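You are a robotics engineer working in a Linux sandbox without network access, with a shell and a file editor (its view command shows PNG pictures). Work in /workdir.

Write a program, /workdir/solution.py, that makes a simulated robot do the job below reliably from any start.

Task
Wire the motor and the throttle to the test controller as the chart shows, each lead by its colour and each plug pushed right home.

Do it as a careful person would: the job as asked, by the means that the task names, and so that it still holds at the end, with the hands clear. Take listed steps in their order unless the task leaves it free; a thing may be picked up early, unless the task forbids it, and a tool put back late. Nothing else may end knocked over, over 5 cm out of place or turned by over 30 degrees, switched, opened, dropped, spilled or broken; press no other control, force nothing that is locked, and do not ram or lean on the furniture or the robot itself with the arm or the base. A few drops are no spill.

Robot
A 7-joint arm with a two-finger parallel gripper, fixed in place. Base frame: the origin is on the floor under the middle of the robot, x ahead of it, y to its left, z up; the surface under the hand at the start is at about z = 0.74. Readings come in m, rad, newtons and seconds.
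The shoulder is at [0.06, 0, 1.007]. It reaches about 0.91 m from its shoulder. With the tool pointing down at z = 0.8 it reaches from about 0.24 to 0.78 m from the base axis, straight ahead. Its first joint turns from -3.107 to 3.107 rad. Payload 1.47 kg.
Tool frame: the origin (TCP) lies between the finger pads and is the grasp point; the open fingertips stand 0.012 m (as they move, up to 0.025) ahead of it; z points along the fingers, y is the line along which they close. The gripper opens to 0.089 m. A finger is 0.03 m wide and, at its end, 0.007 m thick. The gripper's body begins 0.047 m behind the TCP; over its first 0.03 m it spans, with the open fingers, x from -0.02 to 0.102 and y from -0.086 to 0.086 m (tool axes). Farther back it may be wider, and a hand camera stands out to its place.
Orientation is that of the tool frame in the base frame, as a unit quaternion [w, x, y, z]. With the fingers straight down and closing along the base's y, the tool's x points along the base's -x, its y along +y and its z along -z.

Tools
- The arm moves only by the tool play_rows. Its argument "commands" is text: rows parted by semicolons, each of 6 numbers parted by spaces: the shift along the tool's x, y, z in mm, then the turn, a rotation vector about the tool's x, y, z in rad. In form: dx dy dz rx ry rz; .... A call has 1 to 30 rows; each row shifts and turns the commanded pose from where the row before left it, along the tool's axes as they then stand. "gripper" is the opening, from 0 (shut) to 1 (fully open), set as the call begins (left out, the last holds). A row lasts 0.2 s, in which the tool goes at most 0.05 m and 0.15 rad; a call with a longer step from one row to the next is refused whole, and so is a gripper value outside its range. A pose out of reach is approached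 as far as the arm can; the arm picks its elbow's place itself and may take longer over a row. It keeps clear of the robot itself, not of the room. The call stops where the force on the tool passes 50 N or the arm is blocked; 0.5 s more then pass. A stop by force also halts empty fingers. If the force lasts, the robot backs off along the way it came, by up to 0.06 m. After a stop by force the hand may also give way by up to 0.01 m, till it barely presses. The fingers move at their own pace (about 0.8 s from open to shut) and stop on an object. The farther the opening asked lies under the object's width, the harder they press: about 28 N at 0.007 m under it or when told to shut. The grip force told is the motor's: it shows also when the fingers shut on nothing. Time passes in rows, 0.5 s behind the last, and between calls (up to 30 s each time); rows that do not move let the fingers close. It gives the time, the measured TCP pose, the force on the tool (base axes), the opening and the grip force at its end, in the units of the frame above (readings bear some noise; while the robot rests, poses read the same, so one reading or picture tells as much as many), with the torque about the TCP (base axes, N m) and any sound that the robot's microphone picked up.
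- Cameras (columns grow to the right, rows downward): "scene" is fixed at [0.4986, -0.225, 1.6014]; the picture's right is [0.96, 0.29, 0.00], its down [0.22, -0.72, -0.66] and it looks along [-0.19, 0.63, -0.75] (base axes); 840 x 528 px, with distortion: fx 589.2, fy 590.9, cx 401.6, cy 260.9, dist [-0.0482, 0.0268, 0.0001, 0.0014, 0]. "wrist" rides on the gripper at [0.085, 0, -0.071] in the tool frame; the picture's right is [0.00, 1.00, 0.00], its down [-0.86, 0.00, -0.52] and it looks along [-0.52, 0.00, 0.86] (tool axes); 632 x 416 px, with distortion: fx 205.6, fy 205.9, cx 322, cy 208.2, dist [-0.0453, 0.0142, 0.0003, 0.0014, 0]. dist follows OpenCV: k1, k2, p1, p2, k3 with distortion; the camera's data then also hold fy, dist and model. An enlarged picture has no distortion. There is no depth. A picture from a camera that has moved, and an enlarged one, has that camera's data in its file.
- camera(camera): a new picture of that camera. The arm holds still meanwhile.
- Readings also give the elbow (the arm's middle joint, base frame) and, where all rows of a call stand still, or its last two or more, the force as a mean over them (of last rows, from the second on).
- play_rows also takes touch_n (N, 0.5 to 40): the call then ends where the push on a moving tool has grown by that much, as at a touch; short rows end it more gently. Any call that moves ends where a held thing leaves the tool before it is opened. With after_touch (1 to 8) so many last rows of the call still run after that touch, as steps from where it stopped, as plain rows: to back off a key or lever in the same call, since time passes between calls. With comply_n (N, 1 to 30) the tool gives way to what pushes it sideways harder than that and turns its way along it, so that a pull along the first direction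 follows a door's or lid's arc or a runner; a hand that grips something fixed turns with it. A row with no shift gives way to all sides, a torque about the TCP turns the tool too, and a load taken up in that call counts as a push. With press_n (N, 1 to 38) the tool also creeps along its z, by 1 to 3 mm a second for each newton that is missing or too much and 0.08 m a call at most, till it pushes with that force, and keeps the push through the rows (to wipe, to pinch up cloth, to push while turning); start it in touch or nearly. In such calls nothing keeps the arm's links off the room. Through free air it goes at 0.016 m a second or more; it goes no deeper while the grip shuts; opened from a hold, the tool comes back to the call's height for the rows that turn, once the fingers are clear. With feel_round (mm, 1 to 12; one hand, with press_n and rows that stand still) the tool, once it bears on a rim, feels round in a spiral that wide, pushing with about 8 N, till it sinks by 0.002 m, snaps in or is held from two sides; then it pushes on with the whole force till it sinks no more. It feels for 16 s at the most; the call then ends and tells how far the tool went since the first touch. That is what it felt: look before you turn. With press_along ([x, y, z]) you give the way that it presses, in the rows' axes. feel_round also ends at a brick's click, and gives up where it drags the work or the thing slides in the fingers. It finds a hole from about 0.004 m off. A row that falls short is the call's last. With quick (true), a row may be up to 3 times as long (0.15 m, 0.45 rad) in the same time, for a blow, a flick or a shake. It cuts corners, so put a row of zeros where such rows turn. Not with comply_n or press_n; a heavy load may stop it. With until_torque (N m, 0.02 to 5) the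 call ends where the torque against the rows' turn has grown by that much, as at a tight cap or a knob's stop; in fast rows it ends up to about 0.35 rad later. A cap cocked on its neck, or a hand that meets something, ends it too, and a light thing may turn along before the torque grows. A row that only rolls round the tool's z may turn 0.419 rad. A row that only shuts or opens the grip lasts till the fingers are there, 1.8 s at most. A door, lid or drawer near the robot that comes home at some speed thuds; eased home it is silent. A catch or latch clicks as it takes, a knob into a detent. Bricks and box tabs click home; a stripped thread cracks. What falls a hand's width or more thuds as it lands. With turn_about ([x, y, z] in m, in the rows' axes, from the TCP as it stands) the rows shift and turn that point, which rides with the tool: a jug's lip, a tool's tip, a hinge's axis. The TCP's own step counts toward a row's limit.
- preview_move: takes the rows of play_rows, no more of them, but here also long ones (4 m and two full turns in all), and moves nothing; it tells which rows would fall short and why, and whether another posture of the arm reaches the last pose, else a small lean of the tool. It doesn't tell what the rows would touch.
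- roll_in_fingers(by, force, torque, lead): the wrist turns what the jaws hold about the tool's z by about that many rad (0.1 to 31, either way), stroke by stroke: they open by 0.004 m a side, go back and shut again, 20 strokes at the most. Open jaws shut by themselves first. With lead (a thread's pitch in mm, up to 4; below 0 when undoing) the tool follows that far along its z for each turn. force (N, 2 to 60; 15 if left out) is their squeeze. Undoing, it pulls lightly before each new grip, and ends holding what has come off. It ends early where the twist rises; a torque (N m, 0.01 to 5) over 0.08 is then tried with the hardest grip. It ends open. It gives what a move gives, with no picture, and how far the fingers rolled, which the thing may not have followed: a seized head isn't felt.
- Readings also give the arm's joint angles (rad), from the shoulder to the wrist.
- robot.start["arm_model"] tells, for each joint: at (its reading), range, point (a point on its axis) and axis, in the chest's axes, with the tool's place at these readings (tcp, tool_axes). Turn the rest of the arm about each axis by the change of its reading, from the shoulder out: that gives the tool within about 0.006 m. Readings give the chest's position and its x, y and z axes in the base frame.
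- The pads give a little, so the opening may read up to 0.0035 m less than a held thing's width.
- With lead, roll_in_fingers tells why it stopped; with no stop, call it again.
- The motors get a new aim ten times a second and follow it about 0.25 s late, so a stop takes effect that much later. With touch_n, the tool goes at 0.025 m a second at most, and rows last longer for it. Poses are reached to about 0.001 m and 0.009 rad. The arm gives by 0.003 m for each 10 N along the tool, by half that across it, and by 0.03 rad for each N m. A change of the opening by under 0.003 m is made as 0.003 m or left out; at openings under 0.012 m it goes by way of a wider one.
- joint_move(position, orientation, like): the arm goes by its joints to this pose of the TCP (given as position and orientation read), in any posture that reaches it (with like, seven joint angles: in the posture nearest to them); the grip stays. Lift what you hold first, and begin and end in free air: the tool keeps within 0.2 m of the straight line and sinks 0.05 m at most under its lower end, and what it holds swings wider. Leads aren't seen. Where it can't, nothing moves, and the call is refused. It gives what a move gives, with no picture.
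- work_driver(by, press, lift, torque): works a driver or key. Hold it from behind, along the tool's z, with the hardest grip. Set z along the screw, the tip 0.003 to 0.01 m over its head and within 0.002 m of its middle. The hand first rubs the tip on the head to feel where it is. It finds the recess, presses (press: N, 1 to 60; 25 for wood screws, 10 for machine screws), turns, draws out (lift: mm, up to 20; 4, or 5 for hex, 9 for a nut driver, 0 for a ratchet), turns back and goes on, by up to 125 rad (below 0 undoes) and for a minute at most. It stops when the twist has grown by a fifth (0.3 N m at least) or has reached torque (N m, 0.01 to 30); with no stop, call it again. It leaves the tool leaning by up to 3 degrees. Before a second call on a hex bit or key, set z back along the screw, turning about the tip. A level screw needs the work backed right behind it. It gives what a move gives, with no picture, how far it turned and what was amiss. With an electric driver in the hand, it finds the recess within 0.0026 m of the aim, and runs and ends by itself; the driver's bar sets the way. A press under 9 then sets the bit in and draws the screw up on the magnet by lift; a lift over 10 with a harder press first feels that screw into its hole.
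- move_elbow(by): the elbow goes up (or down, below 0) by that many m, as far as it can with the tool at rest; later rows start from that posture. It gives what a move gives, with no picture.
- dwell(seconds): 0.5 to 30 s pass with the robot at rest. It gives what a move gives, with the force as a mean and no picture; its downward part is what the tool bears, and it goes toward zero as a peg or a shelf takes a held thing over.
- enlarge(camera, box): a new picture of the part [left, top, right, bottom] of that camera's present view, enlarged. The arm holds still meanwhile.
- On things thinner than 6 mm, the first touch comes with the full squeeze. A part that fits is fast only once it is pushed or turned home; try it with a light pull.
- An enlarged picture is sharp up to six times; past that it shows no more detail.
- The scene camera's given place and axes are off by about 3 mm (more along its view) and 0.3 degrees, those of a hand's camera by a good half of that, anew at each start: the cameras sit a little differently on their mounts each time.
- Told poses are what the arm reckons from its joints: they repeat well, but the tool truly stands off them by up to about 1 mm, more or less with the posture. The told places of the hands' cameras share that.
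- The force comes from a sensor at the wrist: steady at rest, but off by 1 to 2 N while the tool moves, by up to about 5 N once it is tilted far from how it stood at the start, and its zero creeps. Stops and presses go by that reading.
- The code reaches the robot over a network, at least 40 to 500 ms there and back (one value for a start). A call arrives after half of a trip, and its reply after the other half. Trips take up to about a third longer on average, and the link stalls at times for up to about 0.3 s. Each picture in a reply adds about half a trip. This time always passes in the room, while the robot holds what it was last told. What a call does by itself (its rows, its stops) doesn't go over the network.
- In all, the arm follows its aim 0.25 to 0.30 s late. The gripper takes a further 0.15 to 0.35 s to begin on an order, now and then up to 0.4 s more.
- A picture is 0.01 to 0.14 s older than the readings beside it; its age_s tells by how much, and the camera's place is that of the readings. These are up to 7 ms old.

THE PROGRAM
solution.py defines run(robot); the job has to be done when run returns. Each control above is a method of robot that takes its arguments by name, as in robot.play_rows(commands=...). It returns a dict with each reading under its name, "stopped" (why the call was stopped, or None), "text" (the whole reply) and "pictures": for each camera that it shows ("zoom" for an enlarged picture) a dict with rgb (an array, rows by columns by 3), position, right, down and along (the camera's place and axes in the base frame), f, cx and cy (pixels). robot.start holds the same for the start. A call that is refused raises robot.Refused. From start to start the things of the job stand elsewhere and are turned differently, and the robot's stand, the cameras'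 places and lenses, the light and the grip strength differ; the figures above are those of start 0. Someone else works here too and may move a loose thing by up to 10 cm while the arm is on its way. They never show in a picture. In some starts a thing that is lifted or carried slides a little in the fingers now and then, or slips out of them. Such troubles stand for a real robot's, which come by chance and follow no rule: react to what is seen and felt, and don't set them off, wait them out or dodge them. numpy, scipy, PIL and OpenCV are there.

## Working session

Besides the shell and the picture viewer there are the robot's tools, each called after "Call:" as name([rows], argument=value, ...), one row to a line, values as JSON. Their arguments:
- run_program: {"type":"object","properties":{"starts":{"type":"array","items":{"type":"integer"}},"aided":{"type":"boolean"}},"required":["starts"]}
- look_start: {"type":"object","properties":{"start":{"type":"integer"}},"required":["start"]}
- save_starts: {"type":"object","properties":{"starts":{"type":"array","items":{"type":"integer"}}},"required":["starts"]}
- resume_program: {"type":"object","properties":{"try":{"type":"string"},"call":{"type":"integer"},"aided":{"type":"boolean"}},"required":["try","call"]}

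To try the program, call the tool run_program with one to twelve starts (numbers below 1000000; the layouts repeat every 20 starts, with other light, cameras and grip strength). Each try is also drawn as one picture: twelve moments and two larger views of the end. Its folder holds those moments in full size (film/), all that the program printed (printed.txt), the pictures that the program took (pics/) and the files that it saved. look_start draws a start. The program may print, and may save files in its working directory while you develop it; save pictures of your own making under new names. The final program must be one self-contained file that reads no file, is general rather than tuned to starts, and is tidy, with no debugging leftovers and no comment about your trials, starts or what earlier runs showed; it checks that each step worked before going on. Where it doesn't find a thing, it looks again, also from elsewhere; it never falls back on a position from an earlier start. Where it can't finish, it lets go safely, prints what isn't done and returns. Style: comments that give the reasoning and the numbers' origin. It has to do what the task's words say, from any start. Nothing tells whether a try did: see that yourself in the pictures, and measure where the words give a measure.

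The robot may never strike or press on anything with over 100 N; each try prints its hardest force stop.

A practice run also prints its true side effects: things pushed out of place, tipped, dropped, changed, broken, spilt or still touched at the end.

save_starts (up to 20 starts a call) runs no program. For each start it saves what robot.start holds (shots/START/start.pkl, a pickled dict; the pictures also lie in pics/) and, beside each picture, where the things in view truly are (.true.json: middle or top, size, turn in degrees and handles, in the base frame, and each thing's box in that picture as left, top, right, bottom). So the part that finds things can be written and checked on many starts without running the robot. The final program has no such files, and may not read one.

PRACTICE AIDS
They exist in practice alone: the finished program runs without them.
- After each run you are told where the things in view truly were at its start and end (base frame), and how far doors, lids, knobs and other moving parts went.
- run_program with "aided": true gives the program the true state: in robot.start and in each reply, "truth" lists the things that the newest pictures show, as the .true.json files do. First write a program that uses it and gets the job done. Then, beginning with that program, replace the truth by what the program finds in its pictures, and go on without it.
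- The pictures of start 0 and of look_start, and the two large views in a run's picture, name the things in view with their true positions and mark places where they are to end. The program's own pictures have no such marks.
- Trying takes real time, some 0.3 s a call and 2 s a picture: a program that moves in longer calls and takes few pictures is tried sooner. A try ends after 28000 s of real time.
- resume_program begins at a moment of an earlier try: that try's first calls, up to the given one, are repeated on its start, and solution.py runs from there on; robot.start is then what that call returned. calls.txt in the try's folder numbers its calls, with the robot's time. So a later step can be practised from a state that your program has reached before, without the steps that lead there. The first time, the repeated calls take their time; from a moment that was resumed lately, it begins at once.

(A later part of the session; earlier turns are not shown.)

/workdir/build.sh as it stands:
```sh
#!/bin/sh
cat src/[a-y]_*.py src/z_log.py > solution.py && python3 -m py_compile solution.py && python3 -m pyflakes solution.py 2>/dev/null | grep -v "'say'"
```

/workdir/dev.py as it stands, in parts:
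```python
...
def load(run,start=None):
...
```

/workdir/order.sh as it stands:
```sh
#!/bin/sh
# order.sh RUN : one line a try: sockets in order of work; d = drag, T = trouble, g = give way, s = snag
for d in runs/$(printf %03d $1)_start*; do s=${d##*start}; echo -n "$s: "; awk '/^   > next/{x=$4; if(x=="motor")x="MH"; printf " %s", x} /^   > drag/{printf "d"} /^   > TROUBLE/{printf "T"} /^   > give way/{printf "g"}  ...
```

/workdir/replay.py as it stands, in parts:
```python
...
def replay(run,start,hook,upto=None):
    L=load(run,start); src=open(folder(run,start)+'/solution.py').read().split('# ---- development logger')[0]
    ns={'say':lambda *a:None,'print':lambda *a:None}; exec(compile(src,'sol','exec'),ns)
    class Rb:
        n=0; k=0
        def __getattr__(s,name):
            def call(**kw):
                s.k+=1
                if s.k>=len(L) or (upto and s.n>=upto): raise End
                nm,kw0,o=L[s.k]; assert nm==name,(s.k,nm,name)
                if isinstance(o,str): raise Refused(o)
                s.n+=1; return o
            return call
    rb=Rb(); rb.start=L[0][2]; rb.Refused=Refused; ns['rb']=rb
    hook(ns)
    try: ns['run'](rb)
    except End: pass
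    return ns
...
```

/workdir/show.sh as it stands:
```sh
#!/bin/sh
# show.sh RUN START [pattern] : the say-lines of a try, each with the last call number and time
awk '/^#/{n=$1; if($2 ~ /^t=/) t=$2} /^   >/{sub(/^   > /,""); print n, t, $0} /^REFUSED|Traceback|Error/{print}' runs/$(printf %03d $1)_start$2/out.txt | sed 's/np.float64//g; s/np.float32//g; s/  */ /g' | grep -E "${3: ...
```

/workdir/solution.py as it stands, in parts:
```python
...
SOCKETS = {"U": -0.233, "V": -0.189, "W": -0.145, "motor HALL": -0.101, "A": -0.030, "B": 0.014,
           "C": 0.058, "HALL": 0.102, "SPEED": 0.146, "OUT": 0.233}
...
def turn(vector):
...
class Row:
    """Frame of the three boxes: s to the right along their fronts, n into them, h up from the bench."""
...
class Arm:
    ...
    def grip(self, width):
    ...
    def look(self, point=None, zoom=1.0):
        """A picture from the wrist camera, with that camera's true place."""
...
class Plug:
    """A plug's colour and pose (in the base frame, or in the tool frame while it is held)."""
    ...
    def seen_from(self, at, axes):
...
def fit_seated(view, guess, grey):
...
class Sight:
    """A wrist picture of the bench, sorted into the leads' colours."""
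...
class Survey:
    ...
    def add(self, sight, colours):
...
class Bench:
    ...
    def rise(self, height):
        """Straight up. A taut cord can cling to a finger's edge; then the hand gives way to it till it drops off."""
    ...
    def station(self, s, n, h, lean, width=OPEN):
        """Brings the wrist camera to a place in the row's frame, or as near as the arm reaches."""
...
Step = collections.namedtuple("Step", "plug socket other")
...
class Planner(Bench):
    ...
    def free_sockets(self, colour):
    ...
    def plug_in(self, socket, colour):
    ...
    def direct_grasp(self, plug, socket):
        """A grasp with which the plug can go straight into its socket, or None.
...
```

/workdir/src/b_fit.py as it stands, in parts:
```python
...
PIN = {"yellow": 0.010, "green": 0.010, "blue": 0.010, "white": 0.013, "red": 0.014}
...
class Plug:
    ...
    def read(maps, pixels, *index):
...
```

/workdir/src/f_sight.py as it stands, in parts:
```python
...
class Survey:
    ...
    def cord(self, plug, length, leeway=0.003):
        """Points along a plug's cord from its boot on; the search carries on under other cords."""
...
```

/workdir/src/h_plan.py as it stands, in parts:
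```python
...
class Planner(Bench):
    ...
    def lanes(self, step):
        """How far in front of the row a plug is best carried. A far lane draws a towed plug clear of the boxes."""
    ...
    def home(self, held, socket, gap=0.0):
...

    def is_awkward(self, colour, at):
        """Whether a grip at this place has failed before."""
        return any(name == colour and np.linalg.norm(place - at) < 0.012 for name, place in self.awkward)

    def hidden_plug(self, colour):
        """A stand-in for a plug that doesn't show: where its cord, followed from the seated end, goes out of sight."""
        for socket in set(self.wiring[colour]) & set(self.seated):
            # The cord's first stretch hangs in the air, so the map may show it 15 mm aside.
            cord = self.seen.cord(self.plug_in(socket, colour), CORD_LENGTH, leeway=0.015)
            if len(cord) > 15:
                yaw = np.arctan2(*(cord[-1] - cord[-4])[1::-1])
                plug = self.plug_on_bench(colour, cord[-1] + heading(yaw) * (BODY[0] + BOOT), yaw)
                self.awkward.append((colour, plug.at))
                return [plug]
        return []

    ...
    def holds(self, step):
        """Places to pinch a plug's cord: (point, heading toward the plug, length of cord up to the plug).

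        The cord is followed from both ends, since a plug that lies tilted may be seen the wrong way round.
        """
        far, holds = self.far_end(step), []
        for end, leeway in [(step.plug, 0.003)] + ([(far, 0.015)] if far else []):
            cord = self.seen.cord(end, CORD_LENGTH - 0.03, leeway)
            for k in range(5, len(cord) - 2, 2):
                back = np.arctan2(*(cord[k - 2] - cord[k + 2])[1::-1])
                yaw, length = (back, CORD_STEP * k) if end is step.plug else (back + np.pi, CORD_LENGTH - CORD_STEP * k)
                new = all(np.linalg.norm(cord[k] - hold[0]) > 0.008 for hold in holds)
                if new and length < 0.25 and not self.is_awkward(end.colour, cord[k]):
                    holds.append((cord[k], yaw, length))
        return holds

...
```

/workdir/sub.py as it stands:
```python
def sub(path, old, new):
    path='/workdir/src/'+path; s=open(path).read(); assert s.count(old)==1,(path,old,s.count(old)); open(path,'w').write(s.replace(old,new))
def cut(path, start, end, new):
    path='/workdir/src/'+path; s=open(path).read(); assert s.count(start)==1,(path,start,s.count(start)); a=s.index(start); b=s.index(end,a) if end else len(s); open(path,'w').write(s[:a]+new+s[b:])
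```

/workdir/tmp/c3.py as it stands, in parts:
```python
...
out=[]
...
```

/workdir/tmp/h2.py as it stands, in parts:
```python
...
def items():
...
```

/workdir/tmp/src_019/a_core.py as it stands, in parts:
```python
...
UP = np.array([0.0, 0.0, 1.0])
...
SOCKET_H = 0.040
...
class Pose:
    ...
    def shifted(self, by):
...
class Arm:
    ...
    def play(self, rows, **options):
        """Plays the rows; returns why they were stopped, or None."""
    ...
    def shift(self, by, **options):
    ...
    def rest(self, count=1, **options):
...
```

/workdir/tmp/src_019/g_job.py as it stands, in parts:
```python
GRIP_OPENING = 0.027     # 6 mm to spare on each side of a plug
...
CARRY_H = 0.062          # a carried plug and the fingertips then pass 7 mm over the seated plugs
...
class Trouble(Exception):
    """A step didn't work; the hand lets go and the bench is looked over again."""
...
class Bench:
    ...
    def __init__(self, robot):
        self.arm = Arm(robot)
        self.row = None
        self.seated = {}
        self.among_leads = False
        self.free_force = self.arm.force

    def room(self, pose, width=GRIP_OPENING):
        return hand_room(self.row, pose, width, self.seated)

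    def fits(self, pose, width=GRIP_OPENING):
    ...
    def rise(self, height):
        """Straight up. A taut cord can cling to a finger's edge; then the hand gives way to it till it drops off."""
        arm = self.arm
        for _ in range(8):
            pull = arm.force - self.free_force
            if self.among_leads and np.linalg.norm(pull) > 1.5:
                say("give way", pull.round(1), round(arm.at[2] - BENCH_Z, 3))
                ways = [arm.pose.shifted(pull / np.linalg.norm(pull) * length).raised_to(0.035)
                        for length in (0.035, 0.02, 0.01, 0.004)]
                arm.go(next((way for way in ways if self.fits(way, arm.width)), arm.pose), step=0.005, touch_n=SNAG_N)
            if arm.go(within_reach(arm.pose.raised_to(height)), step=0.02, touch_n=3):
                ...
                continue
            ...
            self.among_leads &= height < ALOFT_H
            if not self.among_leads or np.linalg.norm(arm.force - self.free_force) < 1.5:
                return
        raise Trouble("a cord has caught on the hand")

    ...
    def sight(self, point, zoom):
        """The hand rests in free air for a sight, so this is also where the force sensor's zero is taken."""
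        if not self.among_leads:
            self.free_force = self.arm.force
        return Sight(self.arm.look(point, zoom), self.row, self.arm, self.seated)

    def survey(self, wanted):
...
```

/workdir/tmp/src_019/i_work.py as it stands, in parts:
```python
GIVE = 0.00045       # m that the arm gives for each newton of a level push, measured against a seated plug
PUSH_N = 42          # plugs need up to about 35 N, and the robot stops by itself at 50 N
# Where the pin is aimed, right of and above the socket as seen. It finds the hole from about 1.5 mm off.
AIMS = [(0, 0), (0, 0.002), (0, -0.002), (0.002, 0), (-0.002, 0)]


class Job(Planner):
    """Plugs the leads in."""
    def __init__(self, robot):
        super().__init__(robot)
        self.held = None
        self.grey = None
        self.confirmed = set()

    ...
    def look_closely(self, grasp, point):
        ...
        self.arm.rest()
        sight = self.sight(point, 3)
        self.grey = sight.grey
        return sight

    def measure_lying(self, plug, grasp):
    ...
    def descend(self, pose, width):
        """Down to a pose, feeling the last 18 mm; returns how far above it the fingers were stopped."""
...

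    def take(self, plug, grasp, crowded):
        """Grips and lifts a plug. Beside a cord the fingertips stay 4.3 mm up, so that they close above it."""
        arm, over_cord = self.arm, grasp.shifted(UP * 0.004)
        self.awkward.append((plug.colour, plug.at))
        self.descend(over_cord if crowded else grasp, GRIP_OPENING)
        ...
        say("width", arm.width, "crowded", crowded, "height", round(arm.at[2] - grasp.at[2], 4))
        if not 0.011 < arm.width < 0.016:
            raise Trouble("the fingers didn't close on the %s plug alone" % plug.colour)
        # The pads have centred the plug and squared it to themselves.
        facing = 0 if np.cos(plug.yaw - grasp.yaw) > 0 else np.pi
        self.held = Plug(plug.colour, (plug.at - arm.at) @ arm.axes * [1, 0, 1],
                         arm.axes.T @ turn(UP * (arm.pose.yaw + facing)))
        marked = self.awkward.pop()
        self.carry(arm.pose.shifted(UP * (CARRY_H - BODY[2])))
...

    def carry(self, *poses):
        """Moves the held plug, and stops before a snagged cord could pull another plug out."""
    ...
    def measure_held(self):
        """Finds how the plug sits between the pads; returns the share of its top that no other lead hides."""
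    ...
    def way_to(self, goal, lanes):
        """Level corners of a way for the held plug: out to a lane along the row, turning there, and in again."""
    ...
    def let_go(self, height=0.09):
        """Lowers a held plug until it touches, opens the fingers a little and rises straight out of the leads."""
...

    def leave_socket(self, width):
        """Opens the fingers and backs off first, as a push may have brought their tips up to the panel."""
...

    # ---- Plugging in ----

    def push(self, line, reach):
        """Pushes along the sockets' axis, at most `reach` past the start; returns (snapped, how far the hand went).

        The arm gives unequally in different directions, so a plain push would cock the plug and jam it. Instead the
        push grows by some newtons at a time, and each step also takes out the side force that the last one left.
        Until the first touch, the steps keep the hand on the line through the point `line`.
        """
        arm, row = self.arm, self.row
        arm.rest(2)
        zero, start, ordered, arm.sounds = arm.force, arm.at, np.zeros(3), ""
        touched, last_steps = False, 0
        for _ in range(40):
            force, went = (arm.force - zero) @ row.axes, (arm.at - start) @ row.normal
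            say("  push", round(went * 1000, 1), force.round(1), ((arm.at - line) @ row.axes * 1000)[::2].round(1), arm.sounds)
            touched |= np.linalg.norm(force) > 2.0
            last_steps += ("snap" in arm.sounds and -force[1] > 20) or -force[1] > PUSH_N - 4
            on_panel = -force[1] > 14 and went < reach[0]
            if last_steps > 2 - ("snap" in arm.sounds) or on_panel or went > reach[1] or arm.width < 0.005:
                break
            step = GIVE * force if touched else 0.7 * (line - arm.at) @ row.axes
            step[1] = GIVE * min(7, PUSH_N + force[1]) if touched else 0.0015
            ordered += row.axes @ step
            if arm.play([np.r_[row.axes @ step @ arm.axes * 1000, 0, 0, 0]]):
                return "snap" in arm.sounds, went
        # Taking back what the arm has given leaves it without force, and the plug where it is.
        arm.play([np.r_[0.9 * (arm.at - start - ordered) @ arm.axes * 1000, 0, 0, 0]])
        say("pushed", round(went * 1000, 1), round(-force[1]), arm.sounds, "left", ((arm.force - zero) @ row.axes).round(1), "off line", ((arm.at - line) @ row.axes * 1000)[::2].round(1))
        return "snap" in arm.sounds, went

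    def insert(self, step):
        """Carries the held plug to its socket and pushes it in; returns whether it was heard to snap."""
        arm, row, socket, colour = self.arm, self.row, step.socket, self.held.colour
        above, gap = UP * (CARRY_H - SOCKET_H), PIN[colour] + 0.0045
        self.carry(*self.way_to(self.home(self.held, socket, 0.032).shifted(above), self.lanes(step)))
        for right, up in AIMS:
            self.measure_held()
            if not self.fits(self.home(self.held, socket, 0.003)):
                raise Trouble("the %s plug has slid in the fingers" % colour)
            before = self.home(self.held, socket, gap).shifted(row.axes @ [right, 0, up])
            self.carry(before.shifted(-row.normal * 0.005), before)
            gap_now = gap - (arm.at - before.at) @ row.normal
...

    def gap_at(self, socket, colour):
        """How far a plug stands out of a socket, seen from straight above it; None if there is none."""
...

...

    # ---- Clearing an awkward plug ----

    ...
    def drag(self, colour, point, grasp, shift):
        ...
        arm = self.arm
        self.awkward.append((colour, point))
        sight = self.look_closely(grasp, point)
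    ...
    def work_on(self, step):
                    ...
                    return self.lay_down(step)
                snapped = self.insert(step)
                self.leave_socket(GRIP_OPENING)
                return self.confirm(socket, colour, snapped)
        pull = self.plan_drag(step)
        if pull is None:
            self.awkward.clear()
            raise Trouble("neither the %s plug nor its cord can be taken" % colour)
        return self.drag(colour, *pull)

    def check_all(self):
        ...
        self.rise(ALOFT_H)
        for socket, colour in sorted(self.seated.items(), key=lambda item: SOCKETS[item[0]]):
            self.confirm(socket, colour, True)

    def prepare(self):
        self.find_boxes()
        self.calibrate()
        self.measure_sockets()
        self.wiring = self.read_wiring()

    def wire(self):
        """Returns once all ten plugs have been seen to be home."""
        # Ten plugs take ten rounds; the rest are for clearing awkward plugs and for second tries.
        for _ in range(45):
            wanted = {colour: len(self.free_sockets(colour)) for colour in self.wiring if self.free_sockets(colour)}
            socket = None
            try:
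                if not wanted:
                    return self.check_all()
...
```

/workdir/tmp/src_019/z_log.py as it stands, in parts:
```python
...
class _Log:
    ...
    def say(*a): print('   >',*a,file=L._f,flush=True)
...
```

View /workdir/tmp/m.png

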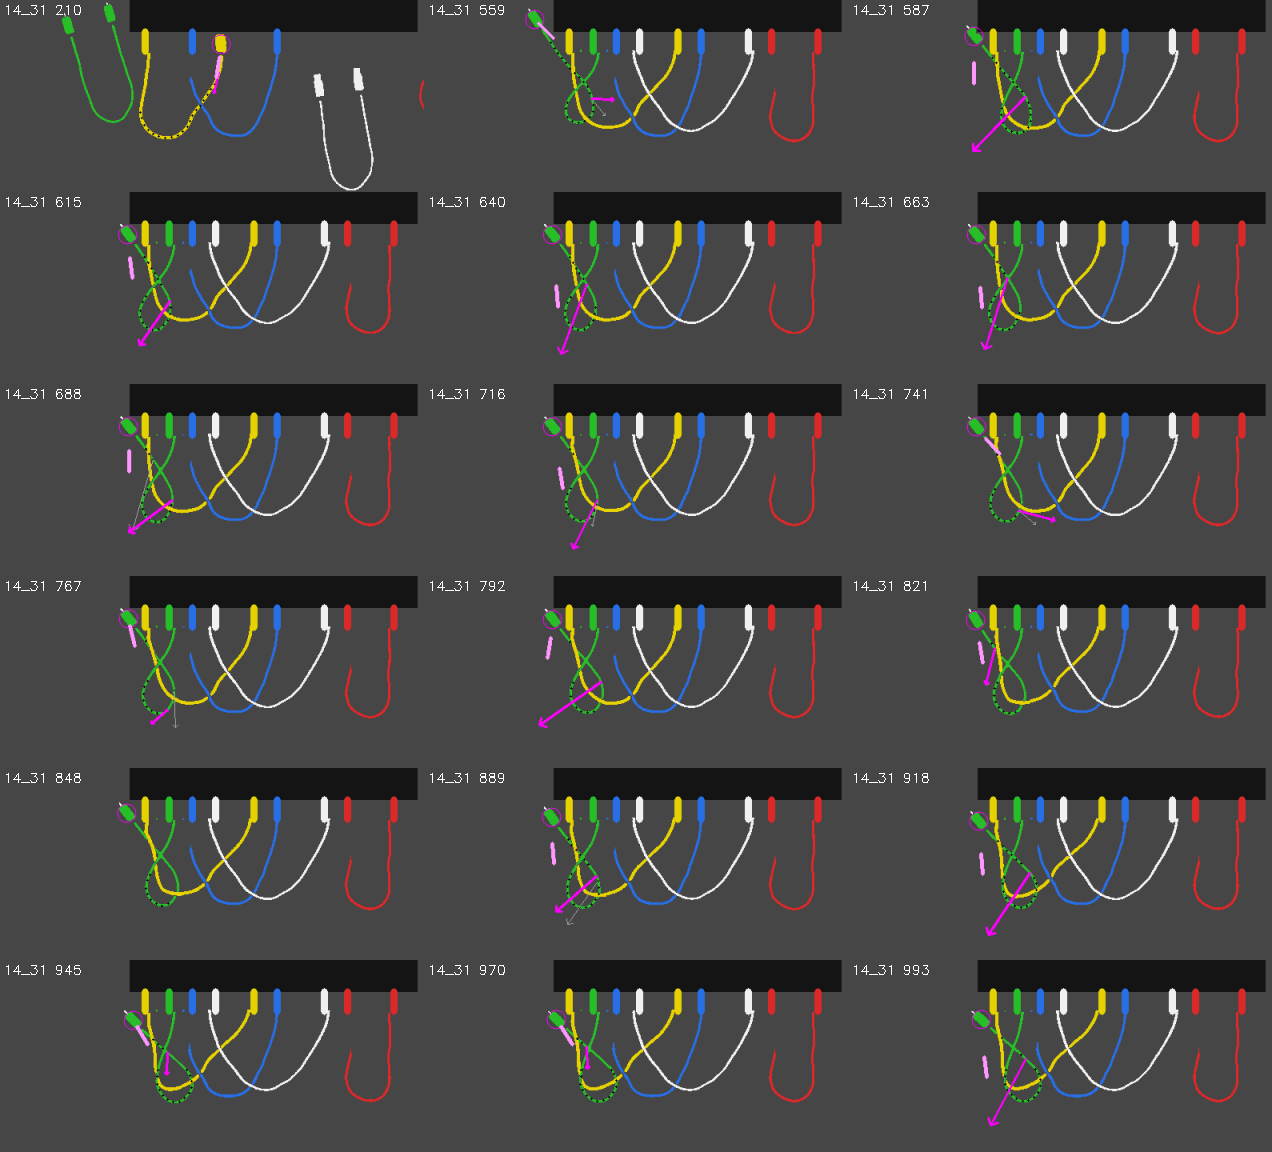

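```bash
cd /workdir && python3 - <<'E'
from sub import *
# --- awkward places: plugs and cords apart
sub('h_plan.py','''    def is_awkward(self, colour, at):
        """Whether a grip at this place has failed before."""
        return any(name == colour and np.linalg.norm(place - at) < 0.012 for name, place in self.awkward)
''','''    def is_awkward(self, colour, at, part="plug"):
        """Whether a grip on a plug has failed at this place before, or a cord has been pinched there already."""
        return any((name, kind) == (colour, part) and np.linalg.norm(place - at) < 0.012
                   for name, kind, place in self.awkward)
''')
sub('h_plan.py','self.awkward.append((colour, plug.at))','self.awkward.append((colour, "plug", plug.at))')
sub('h_plan.py','not self.is_awkward(end.colour, cord[k])','not self.is_awkward(end.colour, cord[k], "cord")')
sub('i_work.py','self.awkward.append((plug.colour, plug.at))','self.awkward.append((plug.colour, "plug", plug.at))')
sub('i_work.py','self.awkward.append((colour, point))','self.awkward.append((colour, "cord", point))')
# --- rise: a steady reading is the sensor's zero
sub('g_job.py','''            if not self.among_leads or np.linalg.norm(arm.force - self.free_force) < 1.5:
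                return
''','''            # The sensor's zero shifts by up to 2 N when the hand turns; unlike a cord's pull, that stays the same.
            left = arm.force - self.free_force
            if not self.among_leads or np.linalg.norm(left) < 1.5 or np.linalg.norm(left - pull) < 0.7:
                return
''')
cut('i_work.py','    def push(self, line, reach):','    def gap_at(self, socket, colour):','''    def push(self, line, reach):
        """Pushes along the sockets' axis; returns (whether it snapped, whether it jammed, how far the hand went).

        The arm gives unequally in different directions, so a plain push would cock the plug and jam it. Instead the
        push grows by some newtons at a time, and each step also takes out the side force that the last one left.
        Until the first touch, the steps keep the hand on the line through the point `line`. The plug is to be home
        within `reach`: a hard stop short of that is a jam, and so is a plug that turns the hand 3.5 mm off the line.
        """
        arm, row = self.arm, self.row
        arm.rest(2)
        self.free_force, start, ordered, arm.sounds = arm.force, arm.at, np.zeros(3), ""
        touched, jammed, last_steps = False, False, 0
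        for _ in range(40):
            force, went = (arm.force - self.free_force) @ row.axes, (arm.at - start) @ row.normal
            astray, snapped = (line - arm.at) @ row.axes, "snap" in arm.sounds
            say("  push", round(went * 1000, 1), force.round(1), (-astray * 1000)[::2].round(1), arm.sounds)
            touched |= np.linalg.norm(force) > 2.0
            last_steps += (snapped and -force[1] > 20) or -force[1] > PUSH_N - 4
            jammed = (-force[1] > 14 and went < reach[0]) or np.linalg.norm(astray[::2]) > 0.0035
            if last_steps > 2 - snapped or jammed or went > reach[1] or arm.width < 0.005:
                break
            step = GIVE * force if touched else 0.7 * astray
            step[1] = GIVE * min(7, PUSH_N + force[1]) if touched else 0.0015
            ordered += row.axes @ step
            if arm.play([np.r_[row.axes @ step @ arm.axes * 1000, 0, 0, 0]]):
                break
        else:
            pass
        # Taking back what the arm has given leaves it without force, and the plug where it is.
        arm.play([np.r_[0.9 * (arm.at - start - ordered) @ arm.axes * 1000, 0, 0, 0]])
        say("pushed", round(went * 1000, 1), round(-force[1]), arm.sounds, jammed, "left", ((arm.force - self.free_force) @ row.axes).round(1), "off line", ((arm.at - line) @ row.axes * 1000)[::2].round(1))
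        return "snap" in arm.sounds, jammed, went

    def insert(self, step):
        """Carries the held plug to its socket, pushes it in and lets go of it."""
        arm, row, socket, colour = self.arm, self.row, step.socket, self.held.colour
        above, gap = UP * (CARRY_H - SOCKET_H), PIN[colour] + 0.0045
        self.carry(*self.way_to(self.home(self.held, socket, 0.032).shifted(above), self.lanes(step)))
        for right, up in AIMS:
            self.measure_held()
            if not self.fits(self.home(self.held, socket, 0.003)):
                raise Trouble("the %s plug has slid in the fingers" % colour)
            before = self.home(self.held, socket, gap).shifted(row.axes @ [right, 0, up])
            self.carry(before.shifted(-row.normal * 0.005), before)
            gap_now = gap - (arm.at - before.at) @ row.normal
            # A pin that sits on the hole's rim stops within 2 mm; in the hole it goes 5 mm before it gets tight.
            entered = gap_now - PIN[colour] + 0.0035
            snapped, jammed, went = self.push(before.at, (entered, gap_now + 0.006))
            if snapped or (went > entered and not jammed):
                self.seated[socket] = colour
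                self.snapped[socket] = snapped
                return self.leave_socket(GRIP_OPENING)
            arm.shift(-row.normal * (0.032 - gap_now + went), step=0.005)
            self.carry(self.home(self.held, socket, 0.032).shifted(above))
        raise Trouble("the %s plug doesn't go into %s" % (colour, socket))

''')
E
python3 - <<'E'
import sys; sys.path.insert(0,'/workdir')
import re,glob
# how the earlier hard-stop branch behaved, and the push_home tests
for f in sorted(glob.glob('/workdir/runs/0*_start*/out.txt')):
    t=open(f).read()
    if '> push home' in t: print(f, t.count('> push home'))
E
```

```text
/workdir/runs/019_start216/out.txt 1
```

```bash
cd /workdir && cat > tmp/p3.py <<'E'
import sys; sys.path.insert(0,'tmp')
from p1 import *
import collections
D=collections.defaultdict(list)
for p in P:
    if p['snap']: v=np.array(p['v']); D[p['f']].append((-v[:p['snap'],2].min(), v[-1,0]-(4.5+dict(white=13,red=14).get(p['n'][0],10)), -v[-1,2]))
out=[]
for f,v in D.items():
    g=[float(x) for x in re.findall(r'w=0.01[45]\d g=(\S+)',open('runs/%s/out.txt'%f).read())]
    v=np.array(v); out.append((np.median(g),v[:,0].max(),np.median(v[:,0]),v[:,1].max(),v[:,2].max()))
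print('grip, max force before snap, median, max overtravel, max force'); print(np.array(sorted(out)).round(1).tolist())
E
python3 tmp/p3.py
```

```text
grip, max force before snap, median, max overtravel, max force
[[24.9, 21.6, 18.0, 2.0, 30.7], [24.9, 21.8, 12.8, 1.8, 30.5], [25.9, 16.5, 12.3, 1.8, 29.8], [25.9, 17.6, 11.8, 1.8, 30.8], [26.9, 19.5, 9.9, 1.6, 29.5], [27.7, 22.3, 14.6, 2.3, 30.2], [27.8, 20.6, 15.6, 2.1, 30.7], [27.8, 20.9, 15.8, 1.7, 32.0], [27.9, 16.7, 11.8, 1.7, 31.3], [27.9, 18.6, 11.1, 1.8, 29.3], [27.9, 18.8, 10.5, 2.8, 29.2], [27.9, 18.8, 13.1, 1.6, 31.1], [27.9, 19.0, 11.1, 2.1, 32.0], [27.9, 19.7, 13.2, 2.2, 33.9], [27.9, 19.9, 11.8, 1.9, 30.0], [27.9, 20.1, 12.1, 2.1, 32.3], [27.9, 20.1, 16.9, 1.5, 28.9], [27.9, 20.4, 11.0, 1.0, 30.6], [27.9, 20.6, 15.5, 2.7, 31.0], [27.9, 20.8, 11.4, 2.5, 29.6], [27.9, 20.8, 12.0, 2.2, 31.5], [27.9, 20.8, 12.8, 1.9, 29.6], [27.9, 21.1, 13.8, 2.6, 30.4], [27.9, 21.3, 11.7, 2.3, 31.1], [27.9, 21.4, 14.2, 1.4, 30.5], [27.9, 22.0, 11.8, 2.2, 31.4], [27.9, 22.8, 13.6, 2.0, 30.8], [27.9, 23.3, 12.2, 2.8, 32.9], [27.9, 23.7, 13.0, 2.0, 30.1], [28.0, 13.8, 11.9, 1.8, 29.6], [28.0, 18.6, 16.8, 1.7, 31.5]]
```

```bash
cd /workdir && python3 - <<'E'
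from sub import *
cut('i_work.py','    def push(self, line, reach):','    # ---- Clearing an awkward plug ----','''    def push(self, line, gap):
        """Pushes the held plug, `gap` short of its seat, along the sockets' axis; returns whether it went home.

        The arm gives unequally in different directions, so a plain push would cock the plug and jam it. Instead the
        push grows by some newtons at a time, and each step also takes out the side force that the last one left.
        Until the first touch, the steps keep the hand on the line through the point `line`.
        """
        arm, row = self.arm, self.row
        arm.rest(2)
        self.free_force, start, ordered, arm.sounds = arm.force, arm.at, np.zeros(3), ""
        touched, last_steps = False, 0
        for _ in range(40):
            force, went = (arm.force - self.free_force) @ row.axes, (arm.at - start) @ row.normal
            astray, snapped = (line - arm.at) @ row.axes, "snap" in arm.sounds
            say("  push", round(went * 1000, 1), force.round(1), (-astray * 1000)[::2].round(1), arm.sounds)
            touched |= np.linalg.norm(force) > 2.0
            last_steps += (snapped and -force[1] > 20) or -force[1] > PUSH_N - 4
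            # A pin on the hole's rim stops within 2 mm, one in the hole not before 5 mm; a cocked plug leads astray.
            jammed = (-force[1] > 14 and gap - went > PIN[self.held.colour] - 0.0035) or np.hypot(*astray[::2]) > 0.0035
            if last_steps > 2 - snapped or jammed or went > gap + 0.006 or arm.width < 0.011:
                break
            step = GIVE * force if touched else 0.7 * astray
            step[1] = GIVE * min(7, PUSH_N + force[1]) if touched else 0.0015
            ordered += row.axes @ step
            if arm.play([np.r_[row.axes @ step @ arm.axes * 1000, 0, 0, 0]]):
                return "snap" in arm.sounds
        # Taking back what the arm has given leaves it without force, and the plug where it is.
        arm.play([np.r_[0.9 * (arm.at - start - ordered) @ arm.axes * 1000, 0, 0, 0]])
        say("pushed", round(went * 1000, 1), round(gap * 1000, 1), round(-force[1]), arm.sounds, jammed, "left", ((arm.force - self.free_force) @ row.axes).round(1), "off line", ((arm.at - line) @ row.axes * 1000)[::2].round(1))
        return snapped or (went > gap and not jammed)

    def plug_home(self, socket, line):
        """Pushes the held plug home and lets go of it or, if it won't go, draws it out again; returns which."""
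        arm, normal = self.arm, self.row.normal
        seat = self.home(self.held, socket)
        if self.push(line, (seat.at - arm.at) @ normal):
            self.seated[socket], self.held = self.held.colour, None
            arm.grip(GRIP_OPENING)
            # The push may have brought the fingertips up to the panel.
            arm.shift(-normal * 0.003)
            self.rise(0.09)
            return True
        self.seated.pop(socket, None)
        arm.shift(normal * ((seat.at - arm.at) @ normal - WAITING_GAP), step=0.004)
        self.carry(arm.pose.shifted(UP * (CARRY_H - SOCKET_H)))
        return False

    def insert(self, step):
        """Carries the held plug to its socket and plugs it in."""
        row, socket, colour = self.row, step.socket, self.held.colour
        waiting = self.home(self.held, socket, WAITING_GAP).shifted(UP * (CARRY_H - SOCKET_H))
        self.carry(*self.way_to(waiting, self.lanes(step)))
        for right, up in AIMS:
            self.measure_held()
            if not self.fits(self.home(self.held, socket, 0.003)):
                raise Trouble("the %s plug has slid in the fingers" % colour)
            before = self.home(self.held, socket, PIN[colour] + 0.0045).shifted(row.axes @ [right, 0, up])
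            self.carry(before.shifted(-row.normal * 0.005), before)
            if self.plug_home(socket, before.at):
                return
        raise Trouble("the %s plug doesn't go into %s" % (colour, socket))

    def plug_at(self, socket, colour):
        """The plug in a socket, as seen from straight above it; None if there is none."""
        guess = self.plug_in(socket, colour)
        self.station(SOCKETS[socket], -0.035, 0.19, 20, width=GRIP_OPENING)
        fit = fit_seated(self.arm.look(guess.at, 5), guess, self.grey)
        say("seated", socket, (fit.seen_from(guess.at, guess.axes).at * 1000).round(1), round(fit.support, 2), round(fit.filled, 2))
        return Plug(colour, fit.at, guess.axes) if fit.support > 0.55 and fit.filled > 0.5 else None

    def push_again(self, plug, socket):
        """Takes a plug that stands out of its socket by its body and pushes it home, if need be from the start."""
        say("push home")
        grasp = self.direct_grasp(plug, socket)
        if grasp is None or self.descend(grasp, GRIP_OPENING) > 0.004:
            raise Trouble("something is in the way beside the plug in %s" % socket)
        self.arm.grip(0)
        self.note_held(plug)
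        if not self.plug_home(socket, self.arm.at):
            self.measure_held()
            self.insert(Step(plug, socket, None))

    def confirm(self, socket):
        """Looks at the plug in a socket, and pushes it again unless it sits flush.

        The look is good to about 0.7 mm, and a plug that hasn't snapped in stands out by 3 mm or more.
        """
        colour = self.seated[socket]
        self.confirmed.discard(socket)
        for pushes in range(3):
            plug = self.plug_at(socket, colour)
            if plug is None:
                del self.seated[socket]
                break
            if (self.plug_in(socket, colour).at - plug.at) @ self.row.normal < 0.0013:
                return self.confirmed.add(socket)
            if pushes < 2:
                self.push_again(plug, socket)
        raise Trouble("the %s plug isn't home in %s" % (colour, socket))

''')
cut('i_work.py','    def leave_socket(self, width):','    # ---- Plugging in ----','')
sub('i_work.py','''        if not 0.011 < arm.width < 0.016:
            raise Trouble("the fingers didn't close on the %s plug alone" % plug.colour)
        # The pads have centred the plug and squared it to themselves.
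        facing = 0 if np.cos(plug.yaw - grasp.yaw) > 0 else np.pi
        self.held = Plug(plug.colour, (plug.at - arm.at) @ arm.axes * [1, 0, 1],
                         arm.axes.T @ turn(UP * (arm.pose.yaw + facing)))
''','''        self.note_held(plug)
''')
sub('i_work.py','''    def take(self, plug, grasp, crowded):
''','''    def note_held(self, plug):
        """Once the fingers have shut on a plug, the pads have centred it and squared it to themselves."""
        arm = self.arm
        if not 0.011 < arm.width < 0.016:
            raise Trouble("the fingers didn't close on the %s plug alone" % plug.colour)
        facing = 0 if np.cos(plug.yaw - arm.pose.yaw) > 0 else np.pi
        self.held = Plug(plug.colour, (plug.at - arm.at) @ arm.axes * [1, 0, 1],
                         arm.axes.T @ turn(UP * (arm.pose.yaw + facing)))

    def take(self, plug, grasp, crowded):
''')
sub('i_work.py','''                snapped = self.insert(step)
                self.leave_socket(GRIP_OPENING)
                return self.confirm(socket, colour, snapped)
''','''                self.insert(step)
                return self.confirm(socket)
        # Seen from aloft, a plug that hangs in a socket looks like one that lies at the foot of the box.
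        for name in self.free_sockets(colour):
            if np.linalg.norm((self.plug_in(name, colour).at - plug.at)[:2]) < 0.035 and self.plug_at(name, colour):
                self.seated[name] = colour
                return self.confirm(name)
''')
sub('i_work.py','''        for socket, colour in sorted(self.seated.items(), key=lambda item: SOCKETS[item[0]]):
            self.confirm(socket, colour, True)
''','''        for socket in SOCKETS:
            self.confirm(socket)
''')
sub('i_work.py','for _ in range(45):','for _ in range(60):')
sub('i_work.py','''AIMS = [(0, 0), (0, 0.002), (0, -0.002), (0.002, 0), (-0.002, 0)]
''','''AIMS = [(0, 0), (0, 0.001), (0, -0.001), (0.0015, 0), (-0.0015, 0)]
WAITING_GAP = 0.032  # a plug waits this far from its seat, where the camera sees its pin against the bench
''')
sub('i_work.py','''        self.grey = None
''','''        self.grey = None
''')
E
grep -n "grey" src/i_work.py | head -20; ./build.sh && python3 -c "import solution" && python3 -m pyflakes solution.py 2>/dev/null | grep -v "'say'" | head
```

```text
16:        self.grey = None
29:        self.grey = sight.grey
38:        fit = fit_lying(sight.view, near[0], sight.grey)
102:        fit = fit_held(view, guess, self.grey)
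109:        shares = {colour: np.nan_to_num(view.sample(top, own_colour(view, colour, self.grey))).mean() for colour in TINT}
222:        fit = fit_seated(self.arm.look(guess.at, 5), guess, self.grey)
```

```bash
cd /workdir && python3 - <<'E'
from sub import *
sub('i_work.py','''        self.grey = None
''','')
sub('i_work.py','''        sight = self.sight(point, 3)
        self.grey = sight.grey
        return sight
''','''        return self.sight(point, 3)
''')
sub('g_job.py','''        self.free_force = self.arm.force

    def room''','''        self.free_force = self.arm.force
        self.grey = None

    def room''')
sub('g_job.py','''        return Sight(self.arm.look(point, zoom), self.row, self.arm, self.seated)
''','''        sight = Sight(self.arm.look(point, zoom), self.row, self.arm, self.seated)
        self.grey = sight.grey
        return sight
''')
E
cat > mkresume.py <<'E'
# mkresume.py RUN:START:CALL ... : appends to the built solution.py a harness that restores the state of whichever
# of these moments it is resumed from, confirms unconfirmed sockets, and goes on with wire.
import sys,re; sys.path.insert(0,'.')
from dev import *
import pickle,os
from replay import replay
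ALL=[]
for a in sys.argv[1:]:
    run,st,call=map(int,a.split(':'))
    cache='tmp/state2_%d_%d_%d.pkl'%(run,st,call)
    if not os.path.exists(cache):
        box={}
        def hook(ns):
            i=ns['Job'].__init__
            def init(self,r): i(self,r); box['j']=self
            ns['Job'].__init__=init
        try: replay(run,st,hook,call)
        except BaseException as e: print('replay',repr(e))
        j=box['j']
        pickle.dump(dict(at=j.arm.at.tolist(),row=(j.row.origin.tolist(),float(j.row.yaw)),seated=dict(j.seated),confirmed=sorted(j.confirmed),wiring=j.wiring,eye=j.arm.eye_error.tolist(),grey=j.grey.tolist()),open(cache,'wb'))
    ALL.append(pickle.load(open(cache,'rb'))); print(a,ALL[-1]['seated'],ALL[-1]['confirmed'])
s=open('solution.py').read()
s=s.replace('\n# ---- development logger','''
ALL=%r
def prepare(self):
    S=min(ALL,key=lambda S:np.linalg.norm(self.arm.at-S['at']))
    self.row=Row(*S['row']); self.seated=S['seated']; self.confirmed=set(S['confirmed']); self.wiring=S['wiring']; self.arm.eye_error=np.array(S['eye']); self.grey=np.array(S['grey'],np.float32)
    self.among_leads=True
    self.let_go()
    for name in set(self.seated)-self.confirmed: self.confirm(name)
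Job.prepare=prepare
_run0=run
def run(robot):
    o=robot.play_rows(commands='0 0 0 0 0 0'); o['pictures']=robot.camera(camera='wrist')['pictures']; robot.start=o
    _run0(robot)
# ---- development logger'''%(ALL,))
open('solution.py','w').write(s)
E
./build.sh; time python3 mkresume.py 19:212:277 19:216:254 19:216:890; sed -n '252,256p;888,892p' runs/019_start216/calls.txt | cut -c1-120; sed -n '276,279p' runs/019_start212/calls.txt | cut -c1-100
```

```text
19:212:277 {'B': 'blue', 'C': 'green', 'U': 'yellow', 'W': 'blue', 'V': 'green'} ['B', 'C', 'U', 'V', 'W']
19:216:254 {'A': 'yellow', 'W': 'blue', 'B': 'blue', 'C': 'green'} ['A', 'B', 'W']
19:216:890 {'A': 'yellow', 'W': 'blue', 'B': 'blue', 'U': 'yellow', 'C': 'green'} ['A', 'B', 'C', 'U', 'W']
252 524.5 s play_rows
253 525.6 s play_rows
254 526.0 s enlarge
255 529.6 s play_rows
256 531.0 s play_rows
888 1812.6 s play_rows
889 1813.8 s play_rows
890 1814.3 s enlarge
891 1816.2 s play_rows
892 1817.4 s joint_move
276 477.1 s play_rows
277 477.3 s enlarge
278 478.9 s play_rows
279 480.0 s joint_move
real	2m43.512s
user	3m56.523s
sys	0m3.501s
```

Call:
resume_program(try="019_start212", call=277)

```text
start 212: the program ran to its end; ended at 1174 s after 384 calls; force stops 0; side effects: none; picture: runs/020_start212/film.png
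truly, at the start (base frame, m): yellow lead middle [0.187, 0.443, 0.744]; yellow plug middle [0.232, 0.558, 0.747], turned -39.0 degrees; yellow plug middle [0.294, 0.506, 0.747], turned -41.0 degrees; green lead middle [0.018, 0.466, 0.743]; green plug middle [0.08, 0.573, 0.747], turned -49.0 degrees; green plug middle [0.133, 0.513, 0.747], turned -49.0 degrees; blue lead middle [0.231, 0.375, 0.744]; blue plug middle [0.323, 0.455, 0.747], turned -66.0 degrees; blue plug middle [0.356, 0.383, 0.747], turned -69.0 degrees; white lead middle [0.443, 0.18, 0.743]; white plug middle [0.453, 0.3, 0.747], turned -18.0 degrees; white plug middle [0.529, 0.276, 0.747], turned -18.0 degrees; red lead middle [0.499, 0.057, 0.743]; red plug middle [0.493, 0.183, 0.747], turned -16.0 degrees; red plug middle [0.57, 0.161, 0.747], turned -16.0 degrees
truly, at the end (base frame, m): yellow lead middle [0.205, 0.487, 0.761]; yellow plug middle [0.208, 0.634, 0.78], turned -45.0 degrees; yellow plug middle [0.352, 0.491, 0.78], turned -45.0 degrees; green lead middle [0.257, 0.446, 0.759]; green plug middle [0.239, 0.603, 0.78], turned -45.0 degrees; green plug middle [0.414, 0.429, 0.78], turned -46.0 degrees; blue lead middle [0.241, 0.451, 0.754]; blue plug middle [0.27, 0.572, 0.779], turned -45.0 degrees; blue plug middle [0.383, 0.46, 0.78], turned -46.0 degrees; white lead middle [0.296, 0.397, 0.761]; white plug middle [0.303, 0.542, 0.78], turned -45.0 degrees; white plug middle [0.446, 0.398, 0.78], turned -45.0 degrees; red lead middle [0.424, 0.256, 0.76]; red plug middle [0.478, 0.368, 0.78], turned -45.0 degrees; red plug middle [0.539, 0.306, 0.78], turned -45.0 degrees
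Trying again: something lies beside the yellow plug.
All ten plugs are home.
```

Call:
resume_program(try="019_start216", call=254)

```text
start 216: the program ran to its end; ended at 1302 s after 380 calls; force stops 0; side effects: none; picture: runs/021_start216/film.png
truly, at the start (base frame, m): yellow lead middle [0.162, 0.395, 0.743]; yellow plug middle [0.205, 0.511, 0.747], turned -40.0 degrees; yellow plug middle [0.267, 0.46, 0.747], turned -40.0 degrees; green lead middle [0.074, 0.623, 0.743]; green plug middle [0.143, 0.726, 0.747], turned -52.0 degrees; green plug middle [0.191, 0.662, 0.747], turned -52.0 degrees; blue lead middle [0.316, 0.309, 0.743]; blue plug middle [0.4, 0.4, 0.747], turned -62.0 degrees; blue plug middle [0.438, 0.33, 0.747], turned -62.0 degrees; white lead middle [0.465, 0.147, 0.744]; white plug middle [0.493, 0.274, 0.747], turned -24.0 degrees; white plug middle [0.561, 0.223, 0.747], turned -32.0 degrees; red lead middle [0.546, 0.094, 0.743]; red plug middle [0.62, 0.195, 0.747], turned -52.0 degrees; red plug middle [0.667, 0.132, 0.747], turned -56.0 degrees
truly, at the end (base frame, m): yellow lead middle [0.241, 0.45, 0.759]; yellow plug middle [0.244, 0.599, 0.78], turned -45.0 degrees; yellow plug middle [0.387, 0.455, 0.78], turned -45.0 degrees; green lead middle [0.288, 0.414, 0.763]; green plug middle [0.275, 0.568, 0.78], turned -45.0 degrees; green plug middle [0.448, 0.393, 0.78], turned -46.0 degrees; blue lead middle [0.282, 0.404, 0.758]; blue plug middle [0.306, 0.537, 0.78], turned -45.0 degrees; blue plug middle [0.418, 0.424, 0.78], turned -45.0 degrees; white lead middle [0.335, 0.357, 0.76]; white plug middle [0.338, 0.507, 0.78], turned -45.0 degrees; white plug middle [0.482, 0.363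, 0.78], turned -45.0 degrees; red lead middle [0.459, 0.221, 0.76]; red plug middle [0.513, 0.332, 0.78], turned -45.0 degrees; red plug middle [0.575, 0.271, 0.78], turned -45.0 degrees; wiring chart middle [0.706, 0.6, 0.928], turned -41.0 degrees
All ten plugs are home.
```

Call:
resume_program(try="019_start216", call=890)

```text
start 216: the program ran to its end; ended at 2367 s after 276 calls; force stops 0; side effects: none; picture: runs/022_start216/film.png
truly, at the start (base frame, m): yellow lead middle [0.162, 0.395, 0.743]; yellow plug middle [0.205, 0.511, 0.747], turned -40.0 degrees; yellow plug middle [0.267, 0.46, 0.747], turned -40.0 degrees; green lead middle [0.074, 0.623, 0.743]; green plug middle [0.143, 0.726, 0.747], turned -52.0 degrees; green plug middle [0.191, 0.662, 0.747], turned -52.0 degrees; blue lead middle [0.316, 0.309, 0.743]; blue plug middle [0.4, 0.4, 0.747], turned -62.0 degrees; blue plug middle [0.438, 0.33, 0.747], turned -62.0 degrees; white lead middle [0.465, 0.147, 0.744]; white plug middle [0.493, 0.274, 0.747], turned -24.0 degrees; white plug middle [0.561, 0.223, 0.747], turned -32.0 degrees; red lead middle [0.546, 0.094, 0.743]; red plug middle [0.62, 0.195, 0.747], turned -52.0 degrees; red plug middle [0.667, 0.132, 0.747], turned -56.0 degrees
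truly, at the end (base frame, m): yellow lead middle [0.24, 0.451, 0.759]; yellow plug middle [0.244, 0.599, 0.78], turned -45.0 degrees; yellow plug middle [0.387, 0.455, 0.78], turned -45.0 degrees; green lead middle [0.294, 0.41, 0.765]; green plug middle [0.275, 0.567, 0.78], turned -43.0 degrees; green plug middle [0.449, 0.393, 0.78], turned -45.0 degrees; blue lead middle [0.282, 0.403, 0.758]; blue plug middle [0.306, 0.536, 0.78], turned -45.0 degrees; blue plug middle [0.418, 0.424, 0.78], turned -45.0 degrees; white lead middle [0.335, 0.356, 0.76]; white plug middle [0.338, 0.507, 0.78], turned -44.0 degrees; white plug middle [0.482, 0.363, 0.78], turned -45.0 degrees; red lead middle [0.459, 0.221, 0.76]; red plug middle [0.513, 0.332, 0.78], turned -45.0 degrees; red plug middle [0.575, 0.271, 0.78], turned -45.0 degrees; wiring chart middle [0.706, 0.6, 0.928], turned -41.0 degrees
All ten plugs are home.
```

```bash
cd /workdir
./order.sh 20; ./order.sh 21; ./order.sh 22; echo; ./show.sh 20 212 'next yellow|drag|cord w|TROU|lying yel|held|give|snag' 150 | head -22; echo; ./show.sh 21 216 '.' 150 | head -24; echo; ./show.sh 22 216 '.' 150 | grep -v plan | head -22; ./show.sh 22 216 'seated V'
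```

```text
212:  Add Addsg AT Add A MH HALL SPEED OUT
216: PggPg V U MH HALL SPEED OUT
216:  V MH HALL SPEED OUTPg

#16 t=495.9 next yellow A [-0.123 -0.016 0.007] 111 None False 0.88
#16 t=495.9 drag score -1.32 27
#20 t=502.8 drag yellow [-0.159 -0.195 0.002] [-0.1 0.007 0. ] 0.96 0.001 1.0
#26 t=512.2 cord width 0.0027 0.001
#43 t=546.7 next yellow A [-0.134 -0.024 0.007] -30 None False 0.87
#43 t=546.7 drag score -0.65 184
#47 t=554.9 drag yellow [-0.175 -0.205 0.002] [-0.139 0.012 0. ] 0.94 0.0015 1.0
#54 t=565.6 cord width 0.0032 0.0008
#59 t=581.6 snag on rising [ 2.5 0.1 -1.3] 0.126
#59 t=581.6 give way [ 2.5 0.1 -1.3] 0.126
#73 t=606.4 next yellow A [-0.169 -0.067 0.007] 0 None False 0.96
#77 t=612.8 lying yellow [-0.1637 -0.0683 0.009 ] [-3.9 -6.2 2.9] 1.0 0.5 1.0 None
#81 t=620.3 TROUBLE something lies beside the yellow plug
#94 t=644.0 next yellow A [-0.16 -0.063 0.007] 3 None True 1.0
#94 t=644.0 drag score 1.83 319
#98 t=651.6 drag yellow [-0.187 -0.157 0.002] [-0.06 -0.08 0. ] 0.97 0.001 1.0
#105 t=662.2 cord width 0.0027 0.0008
#122 t=695.7 next yellow A [-0.187 -0.155 0.007] -30 None False 1.0
#126 t=703.1 lying yellow [-0.1863 -0.1542 0.0085] [ -0.1 -0.4 -32.1] 1.0 0.86 1.0 None
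#133 t=715.0 held [-0. 0.2 0.5] [0. 0.1 0. ] 0.69 1.0
#135 t=727.0 held [-0.3 0.1 -0.5] [-0. 0. -0.2] 0.73 1.0
#178 t=799.0 held [0.1 0.1 0.7] [-0.2 0.2 -0.1] 0.74 1.0

#6 t=532.6 seated C [-6. 0.7 0.5] 0.74 1.0
#6 t=532.6 push home
#12 t=550.5 push 0.0 [0. 0. 0.] [-0.1 -0. ] 
#13 t=551.7 push 0.1 [-0.6 -5.5 3.6] [-0. -0.] 
#14 t=552.9 push 1.1 [-0.1 -9.4 2.3] [0. 0.3] 
#15 t=554.0 push 1.8 [ -0.3 -12.2 2. ] [-0.3 0.6] 
#16 t=555.2 push 2.2 [ -0.4 -17.1 3.3] [-0.3 0.7] 
#17 t=556.4 push 3.4 [ 0.1 -22.3 4.3] [-0.2 0.8] 
#18 t=557.7 push 4.0 [ -0.4 -27.4 4. ] [-0.1 0.9] 
#19 t=558.9 push 4.2 [ -0.8 -30.8 2.7] [0.1 0.8] 
#20 t=560.1 push 5.4 [ -0.2 -33.4 2.3] [-0.1 1. ] 
#21 t=561.3 push 8.7 [ 0.9 -31.6 -1.7] [0. 0.5] 
#22 t=562.5 push 9.9 [ -0.3 -38.5 3.3] [0.2 0.5] 
#23 t=563.8 push 10.0 [ -0.8 -37.3 1.7] [0.3 0.5] 
#24 t=565.0 push 10.1 [ -1.3 -38.6 3.3] [0.3 0.6] 
#25 t=566.1 push 10.1 [ -0.9 -38.1 2.9] [0.3 0.6] 
#26 t=567.3 pushed 10.1 6.0 38 False left [-0.6 -9.1 1. ] off line [ 0.4 -0.4]
#28 t=570.6 give way [-3.1 -1.4 -1.1] 0.063
#30 t=574.6 give way [-2.4 1.2 -0.4] 0.09
#35 t=583.9 seated C [-3.1 0.1 0.5] 0.8 1.0
#35 t=583.9 push home
#41 t=602.1 push 0.0 [0. 0. 0.] [-0. -0.] 
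#42 t=603.3 push 0.1 [-0.3 -3.1 1.6] [-0.1 -0. ] 
#43 t=604.5 push 0.2 [ 0.2 -8.8 3.2] [-0.1 0.2] 

#16 t=1835.0 next green V [-0.176 -0.014 0.007] 3 None False 0.76
#20 t=1843.1 seated V [-1.3 -1.8 0.1] 0.92 1.0
#23 t=1846.8 seated V [-1.1 -1.7 0.2] 0.86 1.0
#36 t=1868.1 next white motor HALL [ 0.174 -0.071 0.007] 24 None False 0.99
#40 t=1876.4 lying white [ 0.1729 -0.0702 0.0089] [-0.5 0.1 20.8] 1.0 0.88 1.0 None
#45 t=1887.0 width 0.0152 crowded False height 0.0006
#47 t=1890.4 held [0.5 0.7 0.7] [-0.1 0.2 -0.1] 0.77 0.99
#47 t=1890.4 own top 1.0
#50 t=1916.7 held [-0.3 -0.5 0.4] [-0.1 -0.3 -0. ] 0.79 0.98
#50 t=1916.7 own top 1.0
#52 t=1923.4 push 0.0 [0. 0. 0.] [ 0. -0.] 
#53 t=1924.6 push 1.8 [ 0.1 -0.1 0.1] [ 0.5 -0. ] 
#54 t=1925.8 push 3.5 [-0.1 -0.1 0.3] [-0.5 -0. ] 
#55 t=1927.0 push 4.8 [-0.1 -0.2 0.2] [-0.3 -0.1] 
#56 t=1928.2 push 6.2 [-0.1 -0.2 0.1] [ 0. -0.3] 
#57 t=1929.4 push 7.4 [ 0.1 -1.1 1.4] [0.3 1.5] 
#58 t=1930.5 push 8.3 [ 1. -3.3 4.5] [-0.1 1.4] 
#59 t=1931.7 push 9.7 [ 0.2 -5.6 3.8] [0.1 1.7] 
#60 t=1932.9 push 12.3 [ 0.4 -6.5 2.6] [0. 1.8] 
#61 t=1934.1 push 13.4 [ 0.8 -10.2 2.7] [-0.2 2.1] 
#62 t=1935.3 push 14.7 [ 0.1 -13.4 1.7] [0.2 2.3] 
#63 t=1936.5 push 17.5 [ -0.4 -11.4 0. ] [0.3 2.4] snap
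#20 t=1843.1 seated V [-1.3 -1.8 0.1] 0.92 1.0
#23 t=1846.8 seated V [-1.1 -1.7 0.2] 0.86 1.0
#226 t=2273.2 seated V [-1.3 -1.1 0.2] 0.88 1.0
#251 t=2312.1 seated V [ 0.3 -1.1 0.3] 0.93 1.0
```

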